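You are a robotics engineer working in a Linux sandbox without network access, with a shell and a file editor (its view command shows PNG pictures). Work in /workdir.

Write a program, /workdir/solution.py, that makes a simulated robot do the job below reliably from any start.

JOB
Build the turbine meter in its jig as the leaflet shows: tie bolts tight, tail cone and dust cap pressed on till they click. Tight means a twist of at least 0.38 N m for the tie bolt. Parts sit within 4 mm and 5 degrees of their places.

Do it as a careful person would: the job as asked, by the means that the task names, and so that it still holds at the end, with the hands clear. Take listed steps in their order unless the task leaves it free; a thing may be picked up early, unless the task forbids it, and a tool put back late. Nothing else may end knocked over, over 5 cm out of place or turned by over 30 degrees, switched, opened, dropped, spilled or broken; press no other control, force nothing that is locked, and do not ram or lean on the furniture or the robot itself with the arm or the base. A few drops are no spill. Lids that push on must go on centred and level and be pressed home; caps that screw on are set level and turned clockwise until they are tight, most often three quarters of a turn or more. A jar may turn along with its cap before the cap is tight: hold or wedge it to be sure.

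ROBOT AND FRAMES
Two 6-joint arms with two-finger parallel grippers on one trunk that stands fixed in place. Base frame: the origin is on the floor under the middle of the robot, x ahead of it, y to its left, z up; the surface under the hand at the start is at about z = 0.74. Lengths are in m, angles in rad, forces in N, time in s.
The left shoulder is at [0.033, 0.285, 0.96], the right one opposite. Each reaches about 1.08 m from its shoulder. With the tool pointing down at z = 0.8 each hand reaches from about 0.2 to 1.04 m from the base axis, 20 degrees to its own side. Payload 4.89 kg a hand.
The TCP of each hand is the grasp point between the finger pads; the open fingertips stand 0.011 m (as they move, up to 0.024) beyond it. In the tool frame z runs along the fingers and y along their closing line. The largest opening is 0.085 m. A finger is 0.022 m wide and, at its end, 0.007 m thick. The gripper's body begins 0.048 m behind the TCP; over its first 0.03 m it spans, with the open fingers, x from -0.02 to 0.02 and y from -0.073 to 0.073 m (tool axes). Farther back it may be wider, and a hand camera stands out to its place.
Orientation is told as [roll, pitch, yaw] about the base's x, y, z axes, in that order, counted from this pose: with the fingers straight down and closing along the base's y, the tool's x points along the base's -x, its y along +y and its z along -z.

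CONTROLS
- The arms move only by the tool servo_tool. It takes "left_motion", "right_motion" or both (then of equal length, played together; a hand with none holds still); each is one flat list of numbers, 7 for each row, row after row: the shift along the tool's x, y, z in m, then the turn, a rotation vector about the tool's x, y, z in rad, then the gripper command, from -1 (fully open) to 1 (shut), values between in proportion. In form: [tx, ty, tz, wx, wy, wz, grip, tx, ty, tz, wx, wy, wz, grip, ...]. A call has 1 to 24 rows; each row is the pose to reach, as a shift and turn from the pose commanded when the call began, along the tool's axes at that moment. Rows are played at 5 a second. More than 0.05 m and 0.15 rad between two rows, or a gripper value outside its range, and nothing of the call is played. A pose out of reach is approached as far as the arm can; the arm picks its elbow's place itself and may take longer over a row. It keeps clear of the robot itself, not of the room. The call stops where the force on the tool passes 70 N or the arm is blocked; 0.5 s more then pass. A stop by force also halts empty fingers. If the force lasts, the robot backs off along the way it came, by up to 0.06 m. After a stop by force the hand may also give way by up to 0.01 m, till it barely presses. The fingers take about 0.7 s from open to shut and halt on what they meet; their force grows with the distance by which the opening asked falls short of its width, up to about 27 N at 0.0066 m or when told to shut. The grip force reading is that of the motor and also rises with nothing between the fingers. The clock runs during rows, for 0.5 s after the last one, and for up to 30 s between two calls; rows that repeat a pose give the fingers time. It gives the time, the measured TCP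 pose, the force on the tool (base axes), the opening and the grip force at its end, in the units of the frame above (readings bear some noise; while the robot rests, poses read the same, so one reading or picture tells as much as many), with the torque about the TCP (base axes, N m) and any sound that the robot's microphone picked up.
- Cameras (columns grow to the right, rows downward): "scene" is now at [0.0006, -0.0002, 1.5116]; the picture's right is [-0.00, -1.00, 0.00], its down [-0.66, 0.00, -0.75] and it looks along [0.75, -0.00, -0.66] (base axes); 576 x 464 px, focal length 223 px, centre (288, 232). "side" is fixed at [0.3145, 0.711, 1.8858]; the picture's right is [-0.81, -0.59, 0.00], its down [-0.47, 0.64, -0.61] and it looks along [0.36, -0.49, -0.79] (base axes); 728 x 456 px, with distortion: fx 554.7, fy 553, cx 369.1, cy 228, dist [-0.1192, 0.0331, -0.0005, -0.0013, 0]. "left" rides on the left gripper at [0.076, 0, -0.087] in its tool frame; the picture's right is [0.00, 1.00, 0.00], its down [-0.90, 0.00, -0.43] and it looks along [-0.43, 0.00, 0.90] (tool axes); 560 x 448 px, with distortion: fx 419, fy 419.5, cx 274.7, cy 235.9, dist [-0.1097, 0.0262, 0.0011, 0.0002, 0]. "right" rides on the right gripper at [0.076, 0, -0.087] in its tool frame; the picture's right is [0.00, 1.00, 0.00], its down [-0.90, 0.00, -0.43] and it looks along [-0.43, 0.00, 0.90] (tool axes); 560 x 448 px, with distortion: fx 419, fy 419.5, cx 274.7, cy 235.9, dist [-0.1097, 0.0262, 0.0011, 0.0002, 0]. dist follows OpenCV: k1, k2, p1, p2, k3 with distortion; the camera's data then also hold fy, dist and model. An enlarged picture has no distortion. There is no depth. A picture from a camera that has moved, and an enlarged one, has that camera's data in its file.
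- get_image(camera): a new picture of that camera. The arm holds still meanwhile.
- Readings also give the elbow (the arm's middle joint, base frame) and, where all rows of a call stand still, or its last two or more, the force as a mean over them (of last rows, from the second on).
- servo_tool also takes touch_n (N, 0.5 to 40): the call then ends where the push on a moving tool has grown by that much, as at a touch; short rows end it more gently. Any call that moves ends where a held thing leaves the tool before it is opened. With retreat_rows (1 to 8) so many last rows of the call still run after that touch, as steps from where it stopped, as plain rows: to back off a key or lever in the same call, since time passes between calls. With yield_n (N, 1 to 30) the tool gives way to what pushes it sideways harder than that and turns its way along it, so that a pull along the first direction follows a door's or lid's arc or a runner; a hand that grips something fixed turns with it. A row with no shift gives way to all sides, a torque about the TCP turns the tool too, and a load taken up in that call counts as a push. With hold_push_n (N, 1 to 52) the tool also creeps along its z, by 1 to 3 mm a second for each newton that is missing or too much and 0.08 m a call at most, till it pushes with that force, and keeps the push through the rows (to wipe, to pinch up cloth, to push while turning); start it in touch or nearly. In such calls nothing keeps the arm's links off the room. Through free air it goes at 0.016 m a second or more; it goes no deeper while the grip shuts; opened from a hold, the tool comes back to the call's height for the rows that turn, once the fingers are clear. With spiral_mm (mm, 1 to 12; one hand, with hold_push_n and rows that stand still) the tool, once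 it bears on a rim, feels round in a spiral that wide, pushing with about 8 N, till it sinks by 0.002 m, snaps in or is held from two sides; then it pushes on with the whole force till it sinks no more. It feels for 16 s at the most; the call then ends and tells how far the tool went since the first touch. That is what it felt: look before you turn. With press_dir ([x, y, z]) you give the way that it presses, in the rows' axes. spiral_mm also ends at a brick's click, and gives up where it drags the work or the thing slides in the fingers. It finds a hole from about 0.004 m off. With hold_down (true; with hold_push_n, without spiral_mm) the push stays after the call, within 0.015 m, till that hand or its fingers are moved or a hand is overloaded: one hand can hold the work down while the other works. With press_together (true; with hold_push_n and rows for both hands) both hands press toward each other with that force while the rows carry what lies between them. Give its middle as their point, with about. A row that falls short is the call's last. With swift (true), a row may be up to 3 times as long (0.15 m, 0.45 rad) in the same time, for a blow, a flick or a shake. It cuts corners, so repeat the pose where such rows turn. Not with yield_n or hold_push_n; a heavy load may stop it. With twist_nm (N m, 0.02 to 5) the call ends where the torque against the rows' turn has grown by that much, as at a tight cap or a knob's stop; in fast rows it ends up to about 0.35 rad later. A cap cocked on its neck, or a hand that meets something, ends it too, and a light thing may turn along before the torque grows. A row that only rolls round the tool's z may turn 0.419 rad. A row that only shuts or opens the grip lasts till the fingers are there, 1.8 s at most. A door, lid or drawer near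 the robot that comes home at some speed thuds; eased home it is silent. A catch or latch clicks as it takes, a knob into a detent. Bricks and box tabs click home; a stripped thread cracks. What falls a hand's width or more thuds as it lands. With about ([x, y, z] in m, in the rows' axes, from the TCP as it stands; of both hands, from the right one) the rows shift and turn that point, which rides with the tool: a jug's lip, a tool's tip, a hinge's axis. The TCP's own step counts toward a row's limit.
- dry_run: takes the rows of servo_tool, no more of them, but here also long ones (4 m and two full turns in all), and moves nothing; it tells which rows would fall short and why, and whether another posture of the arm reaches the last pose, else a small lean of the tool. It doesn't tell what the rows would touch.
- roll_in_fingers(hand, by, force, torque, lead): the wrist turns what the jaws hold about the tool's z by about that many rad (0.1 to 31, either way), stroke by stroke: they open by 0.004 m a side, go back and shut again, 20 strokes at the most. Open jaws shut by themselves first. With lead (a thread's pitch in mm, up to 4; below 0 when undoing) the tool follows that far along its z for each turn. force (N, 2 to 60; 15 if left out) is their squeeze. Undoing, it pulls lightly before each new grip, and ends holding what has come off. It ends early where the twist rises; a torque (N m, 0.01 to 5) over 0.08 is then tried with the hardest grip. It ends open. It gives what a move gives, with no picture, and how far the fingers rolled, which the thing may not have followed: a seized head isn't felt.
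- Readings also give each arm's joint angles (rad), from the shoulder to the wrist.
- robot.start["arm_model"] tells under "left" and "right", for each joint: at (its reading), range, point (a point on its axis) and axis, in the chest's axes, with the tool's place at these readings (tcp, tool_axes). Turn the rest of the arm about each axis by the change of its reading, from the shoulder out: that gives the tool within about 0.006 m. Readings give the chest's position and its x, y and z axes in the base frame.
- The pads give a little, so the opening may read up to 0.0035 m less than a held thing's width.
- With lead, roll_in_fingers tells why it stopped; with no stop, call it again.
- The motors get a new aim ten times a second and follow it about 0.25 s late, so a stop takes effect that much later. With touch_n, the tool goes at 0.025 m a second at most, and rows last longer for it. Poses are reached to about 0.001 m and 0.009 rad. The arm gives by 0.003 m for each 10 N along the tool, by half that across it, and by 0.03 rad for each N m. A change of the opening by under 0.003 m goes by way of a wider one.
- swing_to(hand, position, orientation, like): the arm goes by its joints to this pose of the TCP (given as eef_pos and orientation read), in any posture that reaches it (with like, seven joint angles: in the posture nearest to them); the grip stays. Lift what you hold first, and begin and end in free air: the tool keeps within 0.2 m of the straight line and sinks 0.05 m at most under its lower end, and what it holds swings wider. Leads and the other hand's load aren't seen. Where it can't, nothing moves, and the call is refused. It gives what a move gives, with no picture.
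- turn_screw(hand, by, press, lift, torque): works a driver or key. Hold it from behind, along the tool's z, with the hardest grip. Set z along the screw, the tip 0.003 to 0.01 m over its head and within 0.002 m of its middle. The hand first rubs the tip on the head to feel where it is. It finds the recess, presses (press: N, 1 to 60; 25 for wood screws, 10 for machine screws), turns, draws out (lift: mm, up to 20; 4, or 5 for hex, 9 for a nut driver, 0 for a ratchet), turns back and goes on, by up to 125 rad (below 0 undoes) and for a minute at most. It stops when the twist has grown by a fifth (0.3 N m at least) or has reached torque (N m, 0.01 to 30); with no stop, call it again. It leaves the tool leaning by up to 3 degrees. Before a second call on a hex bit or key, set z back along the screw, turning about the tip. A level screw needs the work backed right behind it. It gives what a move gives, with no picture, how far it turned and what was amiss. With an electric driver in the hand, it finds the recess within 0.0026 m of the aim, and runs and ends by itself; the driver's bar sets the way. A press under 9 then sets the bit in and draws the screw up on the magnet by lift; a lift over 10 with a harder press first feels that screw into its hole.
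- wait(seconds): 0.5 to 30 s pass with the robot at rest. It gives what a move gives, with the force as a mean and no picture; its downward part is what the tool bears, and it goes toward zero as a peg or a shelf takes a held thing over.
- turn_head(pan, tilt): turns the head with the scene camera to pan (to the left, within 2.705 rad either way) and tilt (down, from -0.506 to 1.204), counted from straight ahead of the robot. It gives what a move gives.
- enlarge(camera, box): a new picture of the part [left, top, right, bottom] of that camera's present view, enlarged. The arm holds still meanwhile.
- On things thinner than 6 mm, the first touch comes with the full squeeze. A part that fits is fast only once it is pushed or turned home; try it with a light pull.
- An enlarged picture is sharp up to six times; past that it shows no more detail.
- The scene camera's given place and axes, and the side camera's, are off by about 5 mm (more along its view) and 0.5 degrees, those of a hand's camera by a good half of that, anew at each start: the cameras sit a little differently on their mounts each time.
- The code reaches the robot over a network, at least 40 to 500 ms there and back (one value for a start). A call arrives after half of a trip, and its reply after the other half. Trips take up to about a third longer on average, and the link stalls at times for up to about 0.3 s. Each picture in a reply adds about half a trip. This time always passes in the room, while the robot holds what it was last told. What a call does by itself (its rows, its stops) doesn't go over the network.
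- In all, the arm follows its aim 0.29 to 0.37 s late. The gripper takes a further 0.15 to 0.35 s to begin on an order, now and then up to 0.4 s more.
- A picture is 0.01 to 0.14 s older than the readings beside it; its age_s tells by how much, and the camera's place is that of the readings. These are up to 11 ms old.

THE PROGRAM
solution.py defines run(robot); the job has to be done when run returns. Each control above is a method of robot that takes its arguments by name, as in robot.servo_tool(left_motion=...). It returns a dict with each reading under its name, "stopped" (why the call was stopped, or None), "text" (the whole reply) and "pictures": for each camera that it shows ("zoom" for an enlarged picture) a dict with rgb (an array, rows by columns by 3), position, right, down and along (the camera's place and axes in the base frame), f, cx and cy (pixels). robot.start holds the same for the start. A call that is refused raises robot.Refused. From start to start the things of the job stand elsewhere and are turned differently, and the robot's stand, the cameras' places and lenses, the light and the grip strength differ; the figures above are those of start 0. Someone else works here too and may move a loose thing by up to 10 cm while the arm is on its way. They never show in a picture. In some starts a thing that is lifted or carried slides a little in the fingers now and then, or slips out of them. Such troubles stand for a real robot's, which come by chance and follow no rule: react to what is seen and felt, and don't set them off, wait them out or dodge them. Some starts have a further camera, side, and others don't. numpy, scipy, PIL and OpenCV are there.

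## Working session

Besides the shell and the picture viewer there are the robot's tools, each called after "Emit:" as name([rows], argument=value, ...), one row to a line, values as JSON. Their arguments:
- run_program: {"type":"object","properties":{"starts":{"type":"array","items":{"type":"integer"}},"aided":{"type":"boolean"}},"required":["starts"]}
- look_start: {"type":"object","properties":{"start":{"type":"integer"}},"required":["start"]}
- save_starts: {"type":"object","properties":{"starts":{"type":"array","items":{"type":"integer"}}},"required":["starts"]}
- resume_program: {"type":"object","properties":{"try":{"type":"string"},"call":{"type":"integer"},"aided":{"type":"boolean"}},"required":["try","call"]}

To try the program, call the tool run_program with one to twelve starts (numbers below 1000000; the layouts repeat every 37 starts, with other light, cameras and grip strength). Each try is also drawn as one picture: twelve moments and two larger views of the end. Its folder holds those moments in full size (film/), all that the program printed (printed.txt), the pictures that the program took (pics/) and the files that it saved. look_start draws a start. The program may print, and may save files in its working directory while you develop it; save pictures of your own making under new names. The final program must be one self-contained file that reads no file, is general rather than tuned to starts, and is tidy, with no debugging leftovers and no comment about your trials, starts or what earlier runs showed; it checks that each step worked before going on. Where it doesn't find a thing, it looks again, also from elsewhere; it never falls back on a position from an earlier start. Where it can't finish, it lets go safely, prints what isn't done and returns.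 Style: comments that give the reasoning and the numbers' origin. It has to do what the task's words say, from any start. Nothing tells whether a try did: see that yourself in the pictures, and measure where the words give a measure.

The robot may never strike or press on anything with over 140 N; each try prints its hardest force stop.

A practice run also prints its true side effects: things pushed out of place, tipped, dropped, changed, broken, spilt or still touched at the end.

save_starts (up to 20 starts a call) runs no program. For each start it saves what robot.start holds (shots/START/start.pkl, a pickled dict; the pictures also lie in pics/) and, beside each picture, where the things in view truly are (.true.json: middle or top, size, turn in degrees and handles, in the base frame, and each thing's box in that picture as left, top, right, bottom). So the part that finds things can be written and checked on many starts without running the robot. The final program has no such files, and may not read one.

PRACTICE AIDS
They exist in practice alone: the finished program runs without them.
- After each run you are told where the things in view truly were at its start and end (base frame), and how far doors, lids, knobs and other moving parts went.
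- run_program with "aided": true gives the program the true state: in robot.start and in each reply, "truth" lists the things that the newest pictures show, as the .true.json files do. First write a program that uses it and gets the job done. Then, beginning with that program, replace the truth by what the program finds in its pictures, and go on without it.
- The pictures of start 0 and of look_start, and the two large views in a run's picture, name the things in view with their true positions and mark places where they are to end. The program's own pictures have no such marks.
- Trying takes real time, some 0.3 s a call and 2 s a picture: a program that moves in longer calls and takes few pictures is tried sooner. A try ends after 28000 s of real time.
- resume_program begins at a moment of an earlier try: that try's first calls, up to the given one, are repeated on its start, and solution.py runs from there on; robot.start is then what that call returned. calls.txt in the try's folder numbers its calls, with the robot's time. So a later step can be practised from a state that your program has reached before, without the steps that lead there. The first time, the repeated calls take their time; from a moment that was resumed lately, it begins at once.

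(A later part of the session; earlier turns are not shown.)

```bash
cd /workdir; cat src/e_board.py src/e_parts.py
```

```text
# --------------------------------------------------------------------------
# The board. Its frame lies on its top face under the jig's axis, with x toward
# the leaflet. Its fittings keep their places on it.
# --------------------------------------------------------------------------

BOARD_TOP = 0.748  # first guess of the height; the calibration measures it
BOARD_THICKNESS = 8 * MM
BOARD_LOW, BOARD_HIGH = np.array([-0.13, -0.36]), np.array([0.17, 0.36])
PEGS = [(x, y, 0) for y in (0.118, 0.2) for x in (-0.08, 0.002)]
SLEEVES = [(0.05, y, 0) for y in (-0.235, -0.28, -0.325)]
RAILS = [(0.1233, y, 0) for y in (-0.2674, -0.3464)]
GASKET_LEVEL = 9.3 * MM  # on the shoulder of its peg
KEY_PLACE = pose((0.109, -0.2555, 0.013), turn([np.pi / 2, 0, 0]))  # lying across the rails
# Loose parts lie between the bench's front edge and the leaflet.
FIELD_LOW, FIELD_HIGH = np.array([-0.19, -0.57]), np.array([0.225, 0.57])


def block(low, high, step=3):
    """A box (mm) as a cloud of points."""
    sides = [np.linspace(a, b, 2 + int((b - a) / step)) for a, b in zip(low, high)]
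    return np.stack(np.meshgrid(*sides), -1).reshape(-1, 3) * MM


# The leaflet is set up a little differently each time. It stays behind this leaning wall.
LEAFLET = block((0, -290, 0), (0, 290, 280), 8) @ turn([0, 20 * DEG, 0]).T + (0.195, 0, -BOARD_THICKNESS)
# The board's outline and the lettering on it.
MARKINGS = block((*BOARD_LOW / MM, -8), (*BOARD_HIGH / MM, 0))
MARKINGS = np.vstack([MARKINGS[np.isclose(MARKINGS[:, :2], BOARD_LOW).any(1)
                               | np.isclose(MARKINGS[:, :2], BOARD_HIGH).any(1)],
                      block((152, 220, 0), (164, 330, 0))])


def off_board(points):
    """The level step from the board to each point (board frame); zero on the board."""
    points = np.asarray(points)[..., :2]
    return points - np.clip(points, BOARD_LOW, BOARD_HIGH)


def rests(shape, place):
    """The ways the shape may rest near this place: on the board, beside it, or across its edge."""
    beyond = np.maximum(BOARD_LOW - place[:2], place[:2] - BOARD_HIGH)
    doubt = 8 * MM
    ways = [pose((*place[:2], 0))] * int(beyond.max() < max(shape.span - shape.radius, doubt))
    ways += [pose((*place[:2], -BOARD_THICKNESS))] * int(beyond.max() > shape.radius - doubt)
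    if -doubt < beyond.max() < shape.span + doubt:
        outward = np.diag(np.sign(place[:2]))[beyond > -shape.radius]
        for x, y in [*outward] + [unit(outward.sum(0))] * (len(outward) == 2):
            # Its rim is on the bench, and the board's edge is one to two radii from there.
            for lever in np.linspace(shape.radius, 2 * shape.span, 3):
                lean = min(np.arcsin(BOARD_THICKNESS / lever), 42 * DEG)
                axes = turn(lean * np.array([-y, x, 0]))
                foot = np.r_[place[:2], shape.radius * np.sin(lean) - BOARD_THICKNESS]
                ways.append(pose(foot - axes[:, 2] * [1, 1, 0] * shape.height / 2, axes))
    return ways


def find_board(view):
    """Matches the brown board on the green bench. Gives the board's frame."""
    cell = 5 * MM
    xs, ys = np.arange(-0.1, 1.5, cell), np.arange(-1.4, 1.4, cell)
    plane = np.stack([*np.meshgrid(xs, ys, indexing="ij"), np.full((len(xs), len(ys)), BOARD_TOP)], -1)
    colours = np.log(view.rgb.astype(np.float32) + 12)
    redness = colours[..., 0] - colours[..., 1]
    redness = np.clip(redness - np.median(redness), -0.12, 0.2)
    plan = cv2.remap(redness, view.project(plane).astype(np.float32), None, cv2.INTER_LINEAR)
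    half = 90
    steps = np.arange(-half, half + 1) * cell
    grid = np.stack(np.meshgrid(steps, steps, indexing="ij"), -1)
    plan = np.pad(plan, half)
    best = (-np.inf, None)
    for yaw in np.arange(-88, 89, 1.5) * DEG:  # the robot stands on the front side
        local = grid @ about_z(yaw)[:2, :2]
        outside = np.maximum(BOARD_LOW - local, local - BOARD_HIGH).max(-1)
        inner, rim = (outside < 0) & (outside > -0.05), (outside > 0) & (outside < 0.04)
        template = (inner / inner.sum() - rim / rim.sum()).astype(np.float32)
        _, contrast, _, (column, row) = cv2.minMaxLoc(cv2.matchTemplate(plan, template, cv2.TM_CCORR))
        if contrast > best[0]:
            best = contrast, pose((xs[row], ys[column], BOARD_TOP), about_z(yaw))
    return best[1]


def calibrate(sights, jig):
    """Finds the cameras' true mounts and the jig's pose from views of the jig.

    sights: (arm, view) pairs. Turning the hand moves a wrong mount's idea of the jig about,
    so the mounts are right when all views agree. Gives the worst view's match and the jig.
    """
    arms = list(dict.fromkeys(arm for arm, _ in sights))
    found = [refine([view], BASE, view.slide(BASE, jig, 15 * MM)[1])[1]
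             for _, view in sights]
    seen = [inverse(view.camera) @ frame for (_, view), frame in zip(sights, found)]
    # How firmly each view holds the jig, softened by the noise of the arm's readings.
    weights = []
    for (_, view), frame in zip(sights, found):
        rows = edge_equations(view, BASE, frame, view.eye, 0.3 * MM)[0]
        spread = np.linalg.inv(rows.T @ rows / 4 + np.eye(6)) + np.diag([(0.12 * MM) ** 2] * 3 + [4e-4 ** 2] * 3)
        weights.append(np.linalg.cholesky(np.linalg.inv(spread)).T)

    def unpack(x):
        mounts = {arm: CAMERA_MOUNT @ pose(x[4 + 6 * k:][:3], turn(x[7 + 6 * k:][:3]))
                  for k, arm in enumerate(arms)}
        return pose(jig[:3, 3] + x[:3], about_z(x[3]) @ jig[:3, :3]), mounts

    def misfit(x):
        frame, mounts = unpack(x)
        parts = [x[4:] / np.tile([4 * MM] * 3 + [0.008] * 3, len(arms))]  # the mounts' tolerance
        for (arm, view), local, weight in zip(sights, seen, weights):
            camera = view.tool @ mounts[arm]
            error = camera @ local @ inverse(frame)
            eye = camera[:3, 3]
            parts.append(weight @ np.r_[carry(error, eye) - eye, turn_vector(error)])
        return np.concatenate(parts)

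    x = least_squares(misfit, np.zeros(4 + 6 * len(arms)), loss="soft_l1", f_scale=2, x_scale=MM).x
    jig, mounts = unpack(x)
    for arm, view in sights:
        arm.mount, view.camera = mounts[arm], view.tool @ mounts[arm]
    return [refine([view], BASE, jig, slack=[0.15 * MM] * 3 + [1e-3] * 3, reaches=[0.3 * MM] * 2)[0]
            for _, view in sights], jig



# Points in the end of a finger, from the middle of its pad's edge.
FINGERTIP = np.vstack([block((-11, 0, -15), (11, 7, 0)), block((-11, 14, -6), (11, 14, -6))])


def headroom(tool, opening):
    """How far the hand may sink from this pose (board frame).

    The fingertips keep 1.2 mm over the board or the bench, the rest of the hand 8 mm.
    """
    tips = FINGERTIP + (0, opening / 2, tip_reach(opening))
    tips = carry(tool, np.vstack([tips, tips * (1, -1, 1)]))
    floor = -BOARD_THICKNESS * (np.linalg.norm(off_board(tips), axis=1) > 1.5 * MM)
    body = (hand_boxes(opening)[4:] * tool[2, :3]).min(1).sum(1).min() + tool[2, 3]
    return min((tips[:, 2] - floor).min() - 1.2 * MM, body - 8 * MM)


# --------------------------------------------------------------------------
# The parts
# --------------------------------------------------------------------------

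class Thing:
    """A shape and its pose in the room; None while that isn't known."""

    def __init__(self, shape, frame=None):
        self.shape, self.frame = shape, frame

    @property
    def cloud(self):
        return carry(self.frame, self.shape.cloud)

    def middle(self, frame=None):
        return carry(self.frame if frame is None else frame, self.shape.middle)


class Part(Thing):
    """A thing to be picked up.

    tint: its usual colour, as View.tint gives it.
    width: the diameter at which it is gripped; zone: between which heights over its foot it
    has that diameter; tips: how high the fingertips should be (all in mm).
    """

    def __init__(self, name, shape, tint, width, zone, tips):
        super().__init__(shape)
        self.name, self.tint = name, np.array(tint)
        self.width, self.zone, self.tips = width * MM, np.array(zone) * MM, tips * MM
        self.propped = False  # its height and lean are known, whatever it rests on
        self.haunts = []  # the poses to look at first, should it get lost
        self.misses = []  # places where a close look didn't find it
        self.bumps = []  # the tool's poses where it met something on its way to the part

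    def grasp(self, yaw, pitch, aside=None):
        """The tool's pose in the part's frame. aside: how far from the pads' middle they touch.

        Tipped pads take it near their leading corner. Fingers that lie square to its axis
        go 6 mm past that, at the zone's middle; from below, they take the zone's other end.
        """
        axes, over = tool_axes(yaw, pitch), np.clip(abs(pitch) / (60 * DEG) - 1, 0, 1)
        contact = [aside or 5 * MM * np.clip(np.sin(2 * pitch) / 0.53, -1, 1), 0,
                   tip_reach(self.width) - 12 * MM * min(over, 1 - over)]
        return pose(UP * (self.tips + over * (self.zone.sum() - 2 * self.tips)) - axes @ contact, axes)

    def bite(self, hold):
        """Over what length the pads bear on the part."""
        heights = np.arange(*self.zone, 0.2 * MM)
        x, _, z = carry(inverse(hold), heights[:, None] * UP).T
        return 0.2 * MM * ((abs(x) < 11 * MM) & (z < tip_reach(self.width))).sum()

    def stances(self):
        """The grasps worth trying as it stands or lies now, each with its cost."""
        if lean_of(self.frame) < 45 * DEG and self.shape is not KEY:
            # Taken with the pads' edges, it may stand right next to something.
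            return [((pitch / 20) ** 2 + 2 * bool(aside), self.grasp(yaw * DEG, pitch * DEG, aside))
                    for yaw in range(0, 360, 15) for pitch in range(-32, 57, 8)
                    for aside in (None, -6 * MM, 6 * MM)]
        # In a slanting grasp the hand can stand the part up or lay it down. The fingers close
        # along a line that is level both ways: for the key, that of its short arm. Rolling the
        # hand a little from there gains reach.
        yaw = np.pi / 2 if self.shape is KEY else np.arctan2(self.frame[2, 1], self.frame[2, 0])
        rolls = [(abs(roll) / 6, flip + roll) for flip in (0, 180) for roll in range(-20, 21, 10)]
        if lean_of(self.frame) > 160 * DEG:
            rolls = [(0, roll) for roll in range(0, 360, 30)]
        return [(cost + abs(pitch - 60) / 20 + abs(shift) / 20,
                 shifted(self.grasp(yaw + roll * DEG, sign * pitch * DEG), UP * shift * MM))
                for cost, roll in rolls for shift in (0, -4, 2, 4, -8, -12) for sign in (-1, 1)
                for pitch in (38, 45, 50, 55, 60, 75, 90, 105, 120, 135, 145)]

    def laid(self, like, spot, heading):
        """Its poses lying like this at the spot, with its top within 40 degrees of the heading."""
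        ways = [like]
        if lean_of(like) > 135 * DEG:
            ways = turns(pose(axes=ALONG_X), self.shape.period)
        ways = [about_z(heading + yaw * DEG - np.arctan2(way[1, 2], way[0, 2])) @ way[:3, :3]
                for way in ways for yaw in range(-40, 41, 20)]
        return [pose(spot - axes @ self.shape.middle * [1, 1, 0]
                     - UP * (self.shape.cloud @ axes[2]).min(), axes) for axes in ways]

    def sits(self, seats, slack, frame=None):
        """Whether it is within slack of a seat, and turned from it by 4 degrees for each 3 mm."""
        frame = self.frame if frame is None else frame
        return any(np.linalg.norm(self.middle(frame) - self.middle(seat)) < slack
                   and (angle_between(frame, seat) if self.shape.period
                        else np.linalg.norm(frame[:3, 2] - seat[:3, 2])) < slack / (43 * MM)
                   for seat in seats)

    def discord(self, view, frame):
        """Zero if the picture has the part's colour at this pose, more as it differs."""
        points = carry(frame, self.shape.body[0].cloud[::3])
        points = points[view.shows(points)]
        if len(points) < 5:
            return 1.0
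        # In deep shade a weak colour reads as none at all, hence the limit.
        tint = np.clip(np.median(view.tint(view.project(points)[None])[0], 0), -1.1, 1.1)
        # Light and camera may halve or double the saturation, and add a cast of about 0.1.
        expected = self.tint * np.clip(tint @ self.tint / (self.tint @ self.tint), 0.55, 2)
        return max(np.linalg.norm(tint - expected) - 0.1 - 0.2 * np.linalg.norm(expected), 0.0)


def scattered_parts():
    """The biggest and most colourful come first: once found, they can't be taken for others."""
    return [Part("outlet flange", FLANGE, (-0.5, 0.33), 40, (12, 35), 17),
            Part("inlet spool", SPOOL, (-0.36, 0.28), 50, (0, 29), 10),
            Part("dust cap", CAP, (0.38, -0.58), 45.8, (0, 13), 2.5),
            Part("rotor", ROTOR, (1.0, -0.05), 30, (0, 13), 2.5),
            Part("clear housing", HOUSING, (-0.02, -0.01), 50, (10, 49), 28),
            Part("shaft carrier", CARRIER, (-0.01, 0.0), 50, (0, 13.5), 2.5),
            Part("pick-up collar", COLLAR, (0.04, -0.05), 59, (0, 14), 2.5),
            Part("flow straightener", STRAIGHTENER, (0.05, -0.13), 31.6, (0, 29.5), 20),
            Part("bearing", BEARING, (0.1, -0.06), 16, (0, 7.7), 1.5),
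            Part("bearing", BEARING, (0.1, -0.06), 16, (0, 7.7), 1.5),
            Part("tail cone", CONE, (0.05, -0.08), 16, (0, 11.5), 2.5)]


def laid_out_parts(board):
    """The parts that begin on the board's fittings."""
    gasket = "gasket", GASKET, (-0.39, -0.37), 50, (0, 4), -1
    bolt = "tie bolt", BOLT, (0.03, -0.03), 13, (130, 138), 131
    key = "hex key", KEY, (0.03, -0.03), 6.8, (0, 82), 61
    parts = []
    for kind, place in ([(gasket, pose(place + UP * GASKET_LEVEL)) for place in PEGS]
                        + [(bolt, pose(place)) for place in SLEEVES] + [(key, KEY_PLACE)]):
        parts.append(Part(*kind))
        parts[-1].frame, parts[-1].propped = board @ place, True
    return parts


# --------------------------------------------------------------------------
# Finding and measuring parts
# --------------------------------------------------------------------------

def likeliest(view, shape, ways, doubt):
    """Tries each of several poses. Gives the best match and pose."""
    match, frame = best_of(view.slide(shape, way, doubt, whole=False) for way in ways)
    if shape.period and lean_of(frame) < 45 * DEG:
        return best_yaw(view, shape, frame, shape.period)
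    return match, frame


def search(part, views, board):
    """Looks all over the field for the part. Gives the merit and pose of the likeliest find."""
    def rated(view, match, frame, most=np.inf):
        place = carry(inverse(board), part.middle(frame))
        inside = (place[:2] > FIELD_LOW).all() and (place[:2] < FIELD_HIGH).all()
        misses = sum(apart(frame, miss) < 0.012 for miss in part.misses)
        flaws = min(3 * part.discord(view, frame), most) + 0.15 * misses
        return inside * match - flaws, frame, place, view

    spots = block((*FIELD_LOW / MM + 20, 0), (*FIELD_HIGH / MM - 20, 0), 65)[::2]
    spots[off_board(spots).any(1), 2] = -BOARD_THICKNESS
    # Colour counts little in the first round, in which a thin ring may be met only roughly.
    upright = [rated(view, *view.slide(part.shape, board @ pose(spot), 0.035, whole=False), 0.2)
               for view in views for spot in spots[view.shows(carry(board, spots))]]
    finds = []
    for _, _, place, view in sorted(upright, key=lambda trial: -trial[0]):
        if len(finds) < 5 and all(np.linalg.norm(place - find[2]) > 0.015 for find in finds):
            ways = [board @ way for way in rests(part.shape, place)]
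            finds.append(rated(view, *likeliest(view, part.shape, ways, 0.012)))
    return best_of(finds)[:2]


def strays(views, board):
    """Where the views show what is neither background nor a known thing; the plainest first."""
    cell, rim = 2 * MM, 25 * MM  # the field's rim shows the bench's edge and the leaflet
    xs, ys = (np.arange(low + rim, high - rim, cell) for low, high in zip(FIELD_LOW, FIELD_HIGH))
    plane = carry(board, np.stack([*np.meshgrid(xs, ys), np.zeros((len(ys), len(xs)))], -1))
    cover = np.zeros(plane.shape[:2], np.float32)
    for view in views:
        view.explain(carry(board, MARKINGS))
        # Board and bench are plain, so a median over some 60 mm gives the background.
        image = np.clip(view.image, 0, 255).astype(np.uint8)
        odd = np.linalg.norm(view.image - cv2.medianBlur(image, 101), axis=-1)
        odd = np.clip(odd / 20 - 1, 0, 1) * cv2.erode(view.unexplained, np.ones((7, 7)))
        odd = cv2.remap(odd, view.project(plane).astype(np.float32), None, cv2.INTER_LINEAR)
        odd *= cv2.erode(view.shows(plane).astype(np.uint8), np.ones((7, 7)))
        cover = np.maximum(cover, cv2.GaussianBlur(odd, (0, 0), 2))
    # Shadows come to 0.35, a thin rod to 0.6.
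    count, labels, _, middles = cv2.connectedComponentsWithStats((cover > 0.35).astype(np.uint8))
    order = sorted(range(1, count), key=lambda label: -(cover[labels == label] - 0.35).sum())
    return [carry(board, (*FIELD_LOW + rim + cell * middles[label], 0)) for label in order]


def depth_in(board, cloud):
    """How far the cloud reaches into the board or the bench; below zero if it is clear of them."""
    points = carry(inverse(board), cloud)
    inside = np.minimum(points[:, :2] - BOARD_LOW, BOARD_HIGH - points[:, :2]).min(1)
    return np.maximum(np.minimum(-points[:, 2], inside), -points[:, 2] - BOARD_THICKNESS).max()


def recognise(part, views, guess, doubt, known, board):
    """Finds the part in two views, in any attitude. Gives the merit and the pose.

    known: the things that are near.
    """
    shape = part.shape
    for view, thing in itertools.product(views, known):
        if thing.shape is shape:
            view.explain(thing.cloud)
    grain = np.clip(shape.extent / 25, 0.5 * MM, 1.5 * MM)
    wide = np.r_[2 * grain, 1.5 * grain, grain, COARSE_TO_FINE]

    def rated(frame, reaches):
        for view in views:
            view.screens = known
        match, frame = refine(views, shape, frame, whole=False, reaches=reaches)
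        # An outline that borrows the edges of another thing runs through something.
        cloud = carry(frame, np.vstack([piece.cloud for piece in shape.body]))
        inside = sum(piece.holds(carry(inverse(thing.frame), cloud)).mean()
                     for thing in known for piece in thing.shape.body)
        # And only what touches another thing can be off the ground.
        depth, middle = depth_in(board, cloud), part.middle(frame)
        if all(np.linalg.norm(thing.cloud - middle, axis=1).min() > shape.extent + 3 * MM
               for thing in known):
            depth = abs(depth)
        flaws = (3 * min(part.discord(view, frame) for view in views) + 2 * max(inside - 0.1, 0)
                 + max(depth - 2 * MM, 0) / 0.03)
        for view in views:
            view.screens = []
        return match - flaws, frame

    def tried(point, ways, doubt, grain, count):
        trials = [sighted(views, shape, pose(point - axes @ shape.middle, axes), doubt, grain)
                  for axes in ways]
        trials.sort(key=lambda trial: 3 * part.discord(views[0], trial[1]) - trial[0])
        return [rated(frame, wide) for _, frame in trials[:count]]

    fits = [rated(guess, COARSE_TO_FINE)]
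    fits += tried(part.middle(guess), [guess[:3, :3]] + attitudes(shape), doubt, grain, 8)
    # A second, finer round about the best, with its look-alikes: level, turned over, slid along.
    frame = best_of(fits)[1]
    axes = frame[:3, :3]
    ways = [turn(np.array(step) * DEG) @ axes for step in itertools.product((-8, 0, 8), repeat=3)]
    ways += [swing(axes[:, 2], UP) @ axes] + [axes @ turn(np.pi * each) for each in np.eye(3)]
    fits += tried(part.middle(frame), ways, shape.extent / 2, grain / 2, 5)
    merit, frame = best_of(fits)
    for view in views:
        view.screens = known
    over = frame @ pose(2 * shape.middle, turn([np.pi, 0, 0]))
    if shape in REVERSIBLE and frame[:3, 2] @ (UP - 0.3 * board[:3, 0]) < 0:
        frame = over  # its top is the end that points up, or else toward the robot
    if shape is CAP:  # turned over, it has the same outline, and its inner rim besides
        frame = max(frame, over, key=lambda each: evidence(views, shape, each))
    if shape.extras:
        frame = best_of(refine(views, shape, best_yaw(view, shape, frame, shape.period)[1])
                        for view in views)[1]
    return merit, frame


def fit_propped(view, shape, known):
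    """Measures a part whose height and lean are known."""
    ray = unit(carry(known, shape.middle) - view.eye)
    normal = UP if ray[2] < -0.5 else ray  # a glancing view doesn't tell the distance
    standing = lean_of(known) < 45 * DEG
    span = 24 * DEG if shape.period and standing else 0
    # Seen from above, a standing rod would match anywhere along itself.
    doubt, lean = (2.5 * MM, 1e-4) if shape in RODS and standing else (7 * MM, 0.03)
    return refine([view], shape, best_yaw(view, shape, known, span, doubt, normal)[1],
                  (2 * MM, 2 * MM, 0.2 * MM, lean, lean, 0.2))


def fit_resting(view, shape, known, board):
    """Measures a part that stands on the board, beside it, or across its edge."""
    ways = [board @ way for way in rests(shape, carry(inverse(board) @ known, shape.middle))]
    trials = [view.slide(shape, way, 0.01, whole=False) for way in [known] + ways]
    slack = (0.01, 0.01, 2 * MM, 0.2, 0.2, 0.2)
    frame = best_of(refine([view], shape, frame, slack, whole=False)
                    for _, frame in sorted(trials, key=lambda trial: -trial[0])[:3])[1]
    match, frame = refine([view], shape, likeliest(view, shape, [frame], 1 * MM)[1], slack)
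    middle = carry(frame, shape.middle)
    if lean_of(frame) < 2.5 * DEG:
        frame = nudged(frame, np.r_[0, 0, 0, turn_vector(swing(frame[:3, 2], UP))], middle)
    # One picture tells the distance poorly, but the lowest point rests on something.
    lowest = carry(frame, shape.cloud)[:, 2].min() - board[2, 3]
    error, ray = min(-lowest, -BOARD_THICKNESS - lowest, key=abs), middle - view.eye
    return match * (abs(error) < 5 * MM), shifted(frame, ray * error / ray[2])


def unspun(shape, frame, like):
    """A round part's turn about its axis is ours to choose: it is taken from like."""
    if shape.period:
        return frame
    return pose(frame[:3, 3], swing(like[:3, 2], frame[:3, 2]) @ like[:3, :3])


def pivoted(view, frame, angle):
    """The pose after a turn between the pads of the hand that took this view."""
    pads = carry(view.tool, (0, 0, tip_reach(view.opening)))
    return nudged(frame, np.r_[0, 0, 0, view.tool[:3, 1] * angle], pads)


def fit_held(view, shape, guess):
    """Measures a part in the fingers. It may have slid down the pads, and turned there."""
    axes, best = view.tool[:3, :3], (0.0, guess)
    for slid, turned in sorted(itertools.product((0, 3, 6, 9), range(-24, 25, 6)),
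                               key=lambda each: each[0] + abs(each[1])):
        frame = shifted(pivoted(view, guess, turned * DEG), -UP * slid * MM)
        frame = view.slide(shape, frame, 5 * MM, grain=0.3 * MM, normal=axes[:, 2])[1]
        trial = refine([view], shape, frame, (5 * MM, 5 * MM, 1.5 * MM, 0.02, 0.1, 0.1), axes)
        if trial[0] > best[0] + 0.02:
            best = trial
        if best[0] > 0.8:
            break
    return best


def find_tip(views, rod, frame):
    """Finds a held rod's lower end in two views, the hand's own first. Gives the match and pose.

    The rod may have turned a little between the pads, and slid up, or down to its zone's end.
    """
    shape, slides = RODS[rod.shape], np.arange(10 * MM, rod.tips - rod.zone[1], -5 * MM)
    match, end = best_of(sighted(views, shape, frame @ pose(UP * slid), 4 * MM, 0.25 * MM)
                         for slid in slides)
    end = refine(views, shape, end, [2 * MM] * 3 + [1e-4] * 3)[1][:3, 3]
    pads = carry(frame, UP * (inverse(frame) @ views[0].tool)[2, 3])
    return match, pose(end, swing(frame[:3, 2], unit(pads - end)) @ frame[:3, :3])


def fit_held_rod(view, side, rod, guess):
    """Like fit_held, for a bolt or the key.

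    The hand's own camera lies in the plane of the pads, so how a rod lies in that plane shows
    only in the view from the side. Its place along its axis shows only at its end.
    """
    shape, views, axes = rod.shape, [view, side], view.tool[:3, :3]
    frame = best_of(side.slide(shape, pivoted(view, guess, angle * DEG), 4 * MM, True, 0.3 * MM, axes[:, 1])
                    for angle in range(-24, 25))[1]
    slack = 3 * MM, 1.5 * MM, 1 * MM, 0.02, 0.1, 0.1
    frame = refine(views, shape, frame, slack, axes, reaches=COARSE_TO_FINE[:3])[1]
    frame = frame @ pose(UP * (inverse(frame) @ guess)[2, 3])
    return refine(views, shape, find_tip(views, rod, frame)[1], slack, axes)
```

```bash
cd /workdir; cat src/f_bench.py
```

```text
# --------------------------------------------------------------------------
# The bench: where things are, and safe moves among them
# --------------------------------------------------------------------------

FOUND = 0.36  # true finds rate 0.4 to 0.8 in a survey, chance ones up to 0.35
MATCHED = 0.55  # a close fit matches 0.65 to 1 of a true outline, and under 0.5 of a false one
PRESENT = 0.4  # enough where the pose is known beforehand: a bare place matches under 0.3


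class Bench:
    def __init__(self, robot):
        self.robot = robot
        self.arms = [Arm(robot, side) for side in ("left", "right")]
        self.workers = []  # the arms that reach the jig
        self.board = pose((0, 0, BOARD_TOP))
        self.pegs, self.sleeves, self.rails = [], [], []
        self.stack = []  # the jig with its base, and all that is fitted
        self.loose = scattered_parts()

    def things(self, *without):
        return [thing for thing in self.pegs + self.sleeves + self.rails + self.stack + self.loose
                if thing not in without and thing.frame is not None]

    def near(self, frame, *without):
        """The things that could hide, or be in the way of, one at this pose."""
        return [thing for thing in self.things(*without)
                if apart(thing.frame, frame) < 0.08 + thing.shape.extent / 2]

    def obstacles(self, point, *without):
        """The points of all things that a hand working at point could meet."""
        cloud = np.vstack([thing.cloud for thing in self.things(*without)]
                          + [carry(self.board, LEAFLET)])
        # Seen from above, the hand's body ends 0.1 m from the TCP; leaning adds to that.
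        return cloud[np.hypot(*(cloud - point)[:, :2].T) < 0.17 + 1.2 * (cloud[:, 2] - point[2])]

    def other(self, arm):
        return next(each for each in self.arms if each is not arm)

    def nearest(self, point):
        return min(self.workers, key=lambda arm: np.linalg.norm(point - arm.shoulder))

    # ---- moving

    def travel(self, arm, goal, opening=None, below=0.025):
        """Goes to goal by way of a height that clears everything on the bench.

        below: how far the fingers or their load hang under the TCP.
        """
        self.park(self.other(arm))
        self.cross(arm, goal, opening, below)

    def park(self, arm):
        if apart(arm.aim, arm.park) > 0.01:
            self.cross(arm, arm.park, None, 0.025)

    def cross(self, arm, goal, opening, below):
        # An empty hand stays over the bolts and the finished meter (165 mm). A loaded one keeps
        # just over the loose parts (60 mm) where it can, so that what slips doesn't fall far.
        floor = self.board[2, 3] + (0.165 if arm.asked else 0.06)
        cloud = np.vstack([thing.cloud[::5] for thing in self.things()] + [self.board[:3, 3]])

        def raised(tool):
            # The hand's body ends 0.1 m from the TCP, and beyond that even a flat wrist rises.
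            aside = np.maximum(np.hypot(*(cloud - tool[:3, 3])[:, :2].T) - 0.1, 0)
            height = max(floor, (cloud[:, 2] - aside / 2).max()) + 0.015 + below
            tool = shifted(tool, UP * max(height - tool[2, 3], 0))
            leaned = arm.leaned(tool)
            return tool if leaned is None else leaned

        path = [arm.aim]
        if apart(arm.aim, goal) > 0.015 or angle_between(arm.aim, goal) > 0.2:
            path += arm.line(arm.aim, raised(arm.aim), 0.04, 0.13)
            for tool in arm.line(path[-1], raised(goal), 0.035, 0.12):
                path += arm.line(path[-1], raised(tool), 0.048, 0.145)
        stopped = arm.play(path[1:] + arm.line(path[-1], goal, 0.03, 0.12) + [goal], opening)
        if stopped:
            raise Trouble(f"the {arm.side} arm was stopped on its way: {stopped.split(';')[0]}")

    def sight(self, arm, point, yaw, pitch, distance):
        """Takes the hand to where its camera looks at point, and says whether it could."""
        cloud = self.obstacles(point)
        for farther in np.arange(0, 0.2, 0.04):
            goal = arm.leaned(arm.viewing(point, tool_axes(yaw, pitch), distance + farther), point)
            if goal is not None and clearance(goal, OPEN, cloud, 0.03) > 0.025:
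                self.travel(arm, goal, OPEN)
                return True
        return False

    # ---- the jig

    def find_jig(self):
        picture = self.robot.start["pictures"]["scene"]
        for pan in (0, -0.6, 0.6, 0):
            self.board = find_board(View(picture))
            self.workers = [arm for arm in self.arms
                            if np.hypot(*(self.board[:3, 3] - arm.shoulder)[:2]) < 0.97]
            if self.workers and self.measure_jig():
                return self.furnish()
            for arm in self.arms:
                self.park(arm)
            self.robot.turn_head(pan=pan, tilt=0.75)
            picture = self.robot.get_image(camera="scene")["pictures"]["scene"]
        raise Stuck("the jig can't be found")

    def measure_jig(self):
        """Measures the jig and calibrates the hand cameras on it. Says whether the views agree."""
        arm, jig = self.workers[0], self.board[:3, 3]
        if not self.sight(arm, jig, arm.heading(jig), 0, 0.3):
            return False
        view = arm.look(jig, 0.22)
        frame = view.slide(BASE, self.board, 0.04, grain=1 * MM)[1]
        # The camera isn't calibrated yet, so the fit is left free to lean and rise.
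        match, frame = refine([view], BASE, best_yaw(view, BASE, frame, 18 * DEG)[1])
        note("jig", match)
        if match < PRESENT:
            return False
        jig = np.r_[frame[:2, 3], BOARD_TOP]
        self.board = pose(jig, about_z(yaw_of(frame)))
        sights = [(arm, arm.look(jig, 0.15)) for arm in self.workers
                  for yaw, pitch, far in ((0, -20, 0.24), (80, 0, 0.23), (0, 20, 0.27), (-80, 0, 0.23))
                  if self.sight(arm, jig, arm.heading(jig) + yaw * DEG, pitch * DEG, far)]
        matches, self.board = calibrate(sights, self.board)
        note("calibrated", matches, self.board)
        return np.median(matches) > PRESENT

    def furnish(self):
        """Enters what has its place on the board."""
        self.stack = [Thing(JIG_PINS, self.board), Thing(BASE, self.board)]
        self.pegs, self.sleeves, self.rails = (
            [Thing(shape, self.board @ pose(place)) for place in places]
            for shape, places in ((PEG, PEGS), (SLEEVE, SLEEVES), (RAIL, RAILS)))
        self.loose += laid_out_parts(self.board)

    # ---- the parts

    def survey(self, yaw=0, pitch=0, distance=0.6):
        """Pictures the whole field and finds the standing parts. The angles are in degrees."""
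        views = []
        for side in (-1, 1):
            spot = carry(self.board, (0.11 if yaw == 0 else 0.02, 0.24 * side, 0))
            arm = self.nearest(spot)
            if self.sight(arm, spot, yaw_of(self.board) + yaw * side * DEG, pitch * DEG, distance):
                views += [arm.look(carry(self.board, (x, y * side, 0)), 0.27)
                          for x in (-0.075, 0.11) for y in (0.125, 0.4)]
        # A part keeps its place if a picture shows it there, or if none has a clear view of it.
        for part in self.loose:
            if part.frame is not None and not part.propped:
                matches = [view.slide(part.shape, part.frame, 3 * MM)[0] for view in views
                           if view.shows(part.cloud).all()]
                if max(matches, default=1) < FOUND:
                    note("gone", part.name, matches)
                    part.frame = None
        for thing, view in itertools.product(self.things(), views):
            view.explain(thing.cloud)
        for part in self.loose:
            if views and part.frame is None and part.shape not in RODS:
                merit, frame = search(part, views, self.board)
                note("survey", part.name, merit, frame)
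                part.haunts = [frame] * int(merit > FOUND / 2)  # it may lie there, tipped over
                if merit > FOUND:
                    part.frame = frame
                    for view in views:
                        view.explain(part.cloud)
        return views

    def find(self, part):
        """Makes sure that the part's pose is known."""
        def misses(frame):
            return sum(apart(frame, miss) < 0.02 for miss in part.misses)

        def doubtful(frame):
            """Whether what shows there may be the leaflet, the board's corner, or a thing's shade."""
            place = (inverse(self.board) @ frame)[:2, 3]
            corner = np.minimum(abs(place - BOARD_LOW), abs(place - BOARD_HIGH)).max() < 0.02
            return corner or place[0] > BOARD_HIGH[0] + 0.015 or any(
                apart(frame, thing.frame) < thing.shape.span + 0.01 for thing in self.things(part))

        if part.frame is not None or any(self.examine(part, each) for each in part.haunts):
            return
        for stand in ((), (50, -12, 0.5), (-50, -12, 0.5), ()):
            part.haunts = []
            views = self.survey(*stand)
            if part.frame is not None and not misses(part.frame):
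                return
            guesses = [pose(spot - part.shape.middle + UP * min(part.shape.radius, 0.015))
                       for spot in strays(views, self.board)[:12]]
            guesses.sort(key=lambda guess: misses(guess) // 2 + doubtful(guess))
            if any(self.examine(part, guess) for guess in (part.haunts + guesses)[:4]):
                return
        raise Stuck(f"the {part.name} can't be found")

    def examine(self, part, guess):
        """Looks from two sides for the part, however it lies, and says whether it is near guess.

        A true find rates 0.5 to 0.9, a false one mostly under 0.25. While there is doubt, it
        looks again from other sides, from which a false find doesn't come out at the same place.
        """
        part.frame, part.propped = None, False
        doubt, frame, finds = 0.02 + part.shape.extent / 3, guess, []
        for yaws in ((-70, 70), (-20, 110), (20, -110)):
            point = part.middle(frame)
            arm = self.nearest(point)
            views = [arm.look(point, 2 * (part.shape.extent + doubt)) for yaw in yaws
                     if self.sight(arm, point, arm.heading(point) + yaw * DEG, 0, 0.33)]
            if len(views) == 2:
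                note("#", before := frame)
                merit, frame = recognise(part, views, frame, doubt, self.near(frame), self.board)
                note("examine", part.name, merit, frame, before, view=views[0], shape=part.shape, fit=frame, guess=before)
                note("examine2", part.name, view=views[1], shape=part.shape, fit=frame)
                alike = [(rating, each) for rating, each in finds if rating + merit > 1
                         and np.linalg.norm(part.middle(each) - part.middle(frame)) < 4 * MM]
                if merit > 0.75 or alike:
                    part.frame, part.propped = best_of(alike + [(merit, frame)])[1], True
                    return True
                finds.append((merit, frame))
                merit, frame = best_of(finds)
                if merit < 0.25:
                    break
        part.misses.append(guess)
        return False

    def close_view(self, arm, part, frame, margin):
        """An enlarged picture of the part at this pose."""
        size = 2 * part.shape.span + part.shape.height * (0.5 + np.sin(lean_of(frame)) / 2)
        view = arm.look(part.middle(frame), size + margin)
        view.screens = self.near(frame, part)
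        return view

    def locate(self, arm, part):
        """Measures the part's pose in a close picture, and says whether it is there."""
        shape, known = part.shape, part.frame
        view = self.close_view(arm, part, known, 0.025)
        if part.propped:
            match, frame = fit_propped(view, shape, known)
        else:
            match, frame = fit_resting(view, shape, known, self.board)
        note("locate", part.name, match, frame, part.discord(view, frame), view=view, shape=shape, fit=frame)
        if match < (PRESENT if part.propped else MATCHED) or part.discord(view, frame) > 0.1:
            part.misses.append(known)
            part.frame, part.propped = None, False
            return False
        part.frame = unspun(shape, frame, known)
        return True

    def broadside(self, arm, tool):
        """How squarely the idle hand sees the plane of this hand's pads: 0 is edge on, 1 face on."""
        return abs(tool[:3, 1] @ unit((self.other(arm).park - tool)[:3, 3]))

    def side_view(self, arm, point, size, mark):
        """A picture of what the arm holds at point, taken by the idle hand from its parking place.

        That far off, the camera's aim errs by some mm. The mark, whose place is known, sets it right.
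        """
        other = self.other(arm)
        x, y, z = point - other.park[:3, 3]
        pitch = min(np.arctan2(np.hypot(x, y), -z) - 25 * DEG, 40 * DEG)
        goal = pose(other.park[:3, 3], tool_axes(np.arctan2(y, x), pitch))
        if angle_between(other.aim, goal) > 0.15 or other.asked < OPEN:
            other.move(goal, OPEN)
        top = carry(mark.frame, UP * mark.shape.height)
        view = other.look((point + top) / 2, size + np.linalg.norm(point - top) / 2)
        view.hands.append((arm.tool, hand_boxes(arm.opening)))
        return self.marked(view, mark, 0.012)

    def marked(self, view, mark, doubt):
        """The view, set right by the mark."""
        view.screens = self.near(mark.frame, mark)
        rectify(view, mark.shape, mark.frame, doubt)
        view.screens.append(mark)
        return view


# --------------------------------------------------------------------------
# Choosing grasps
# --------------------------------------------------------------------------

HOVER = 65 * MM  # the hand looks from this far before its grasp; a bolt is then out of its sleeve
ABOVE = 20 * MM  # a part is measured in the fingers this far over where it enters
RETREAT = 40 * MM  # the hand looks at its work from this far back
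EXACT, ROUGH = 3 * MM, 10 * MM  # how near its seat a part must end: in the meter, and elsewhere

# Where a part is to go. seats: its poses there, which differ only by a turn about the axis.
# entry: how far over its seat it first meets anything. drop: how far over its seat it may be
# let go, where the fingers can't follow it. host: the cloud of what it goes on; others: of the
# rest that stands near. mark: the thing that it meets first. arms: those that may take it there.
Goal = collections.namedtuple("Goal", "seats slack entry drop host others mark arms")
# hold: the tool's pose in the part's frame. seat: the goal's pose that suits this hold.
Grasp = collections.namedtuple("Grasp", "arm hold opening seat")


def passage(tool, way, opening, cloud):
    """The hand's least clearance at this pose and on its way from there."""
    return min(clearance(shifted(tool, share * way), opening, cloud) for share in (0, 0.25, 0.5, 1))


def way_in(hold):
    """From where the hand comes (part's frame): along the axis, or along well slanted fingers."""
    return UP if hold[2, 2] < -np.cos(42 * DEG) else -hold[:3, 2]


def way_to(part, hold):
    """From where the hand comes to the part where it lies (part's frame)."""
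    return way_in(hold) if lean_of(part.frame) < 45 * DEG else -hold[:3, 2]


def rising(frame):
    """The direction in which a part comes off its seat."""
    return frame[:3, 2] if lean_of(frame) < 5 * DEG else UP


class Planner(Bench):
    def goal(self, part, seats, host, drop=0.0, slack=EXACT):
        """Describes a place for the part on or in the host things."""
        place = seats[0][:3, 3]
        entry, mark, near = 0.0, self.sleeves[1], [np.zeros((0, 3))]
        for thing in host:
            cloud = thing.cloud - place
            top = cloud[np.hypot(*cloud[:, :2].T) < part.shape.radius + 5 * MM, 2].max(initial=0)
            if top > entry:
                entry, mark = top, thing
            near.append(thing.cloud[cloud[:, 2] > -0.02])
        others = self.obstacles(place, part, *host)
        return Goal(seats, slack, entry, drop, np.vstack(near), others, mark, self.workers)

    def free_spots(self, part, count=6):
        """Places on the board with the most room round them, the nearer to the jig the better."""
        spots = carry(self.board, block((-85, -300, 0), (115, 300, 0), 50)[::2])
        cloud = np.vstack([thing.cloud for thing in self.things(part)])[::7]
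        plenty = max(0.08, part.shape.height + 0.04)
        merits = [min(np.hypot(*(cloud - spot)[:, :2].T).min(), plenty)
                  - np.linalg.norm(spot - self.board[:3, 3]) / 30 for spot in spots]
        return [pose(spots[k]) for k in np.argsort(merits)[::-1][:count]]

    def holds(self, part, stances, arms):
        """The grasps that reach the part where it lies: (cost, arm, hold), the cheapest first."""
        found = []
        higher = UP if lean_of(part.frame) < 45 * DEG else part.frame[2, :3]
        for cost, hold in stances:
            lack = max(-headroom(inverse(self.board) @ part.frame @ hold, part.width), 0)
            hold = shifted(hold, higher * lack / (higher @ part.frame[2, :3]))
            bite, way = part.bite(hold), part.frame[:3, :3] @ way_to(part, hold) * HOVER
            if bite > 2.3 * MM:
                cost += (2 * max(lack, 1 * MM) / bite) ** 2
                cost += 3 * sum(angle_between(part.frame @ hold, bump) < 0.6 for bump in part.bumps)
                found += [(cost + arm.strain(part.frame @ hold, way), arm, hold) for arm in arms]
        return sorted((each for each in found if each[0] < np.inf), key=lambda each: each[0])

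    def best_seat(self, arm, part, hold, goal):
        """The easiest of the goal's poses at which the hand has room, with its cost."""
        lift, opening, seats = UP * (goal.entry + ABOVE), part.width + 8 * MM, goal.seats
        costs = np.array([arm.strain(seat @ hold, lift) for seat in seats])
        if part.shape in RODS:
            costs += [4 * max(0.6 - self.broadside(arm, seat @ hold), 0) ** 2 for seat in seats]
        for k in np.argsort(costs)[:np.isfinite(costs).sum()]:
            tool = shifted(seats[k], UP * goal.drop) @ hold
            ways = lift, self.way_off(seats[k], hold)
            if headroom(inverse(self.board) @ tool, opening) > -0.5 * MM and all(
                    passage(tool, way, opening, cloud) > room for way in ways
                    for cloud, room in ((goal.host, 0.3 * MM), (goal.others, 4 * MM))):
                return costs[k], seats[k]
        return np.inf, None

    @staticmethod
    def way_off(seat, hold):
        return seat[:3, :3] @ way_in(hold) * RETREAT

    def plan(self, part, goal, stances=None):
        """The Grasp that suits both the part's place and the goal, or None."""
        cloud = self.obstacles(part.middle(), part)
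        least, best = np.inf, None
        for cost, arm, hold in self.holds(part, stances or part.stances(), goal.arms):
            if cost + 0.3 > least:
                break
            way = way_to(part, hold) * HOVER
            if passage(hold, way, part.width + 4 * MM, part.shape.cloud) < 1.5 * MM:
                continue
            # Open by 7 mm a side, or by 3 mm where room is short; 12 mm of room is plenty.
            tool, way = part.frame @ hold, part.frame[:3, :3] @ way
            crowding, opening = min(
                (extra + 12 * MM / max(passage(tool, way, opening, cloud), 1e-6) - 1, opening)
                for extra, opening in ((0, part.width + 14 * MM), (1.5, part.width + 6 * MM)))
            if crowding < 12 and cost + crowding < least:
                strain, seat = self.best_seat(arm, part, hold, goal)
                if cost + crowding + strain < least:
                    least, best = cost + crowding + strain, Grasp(arm, hold, opening, seat)
        return best
```

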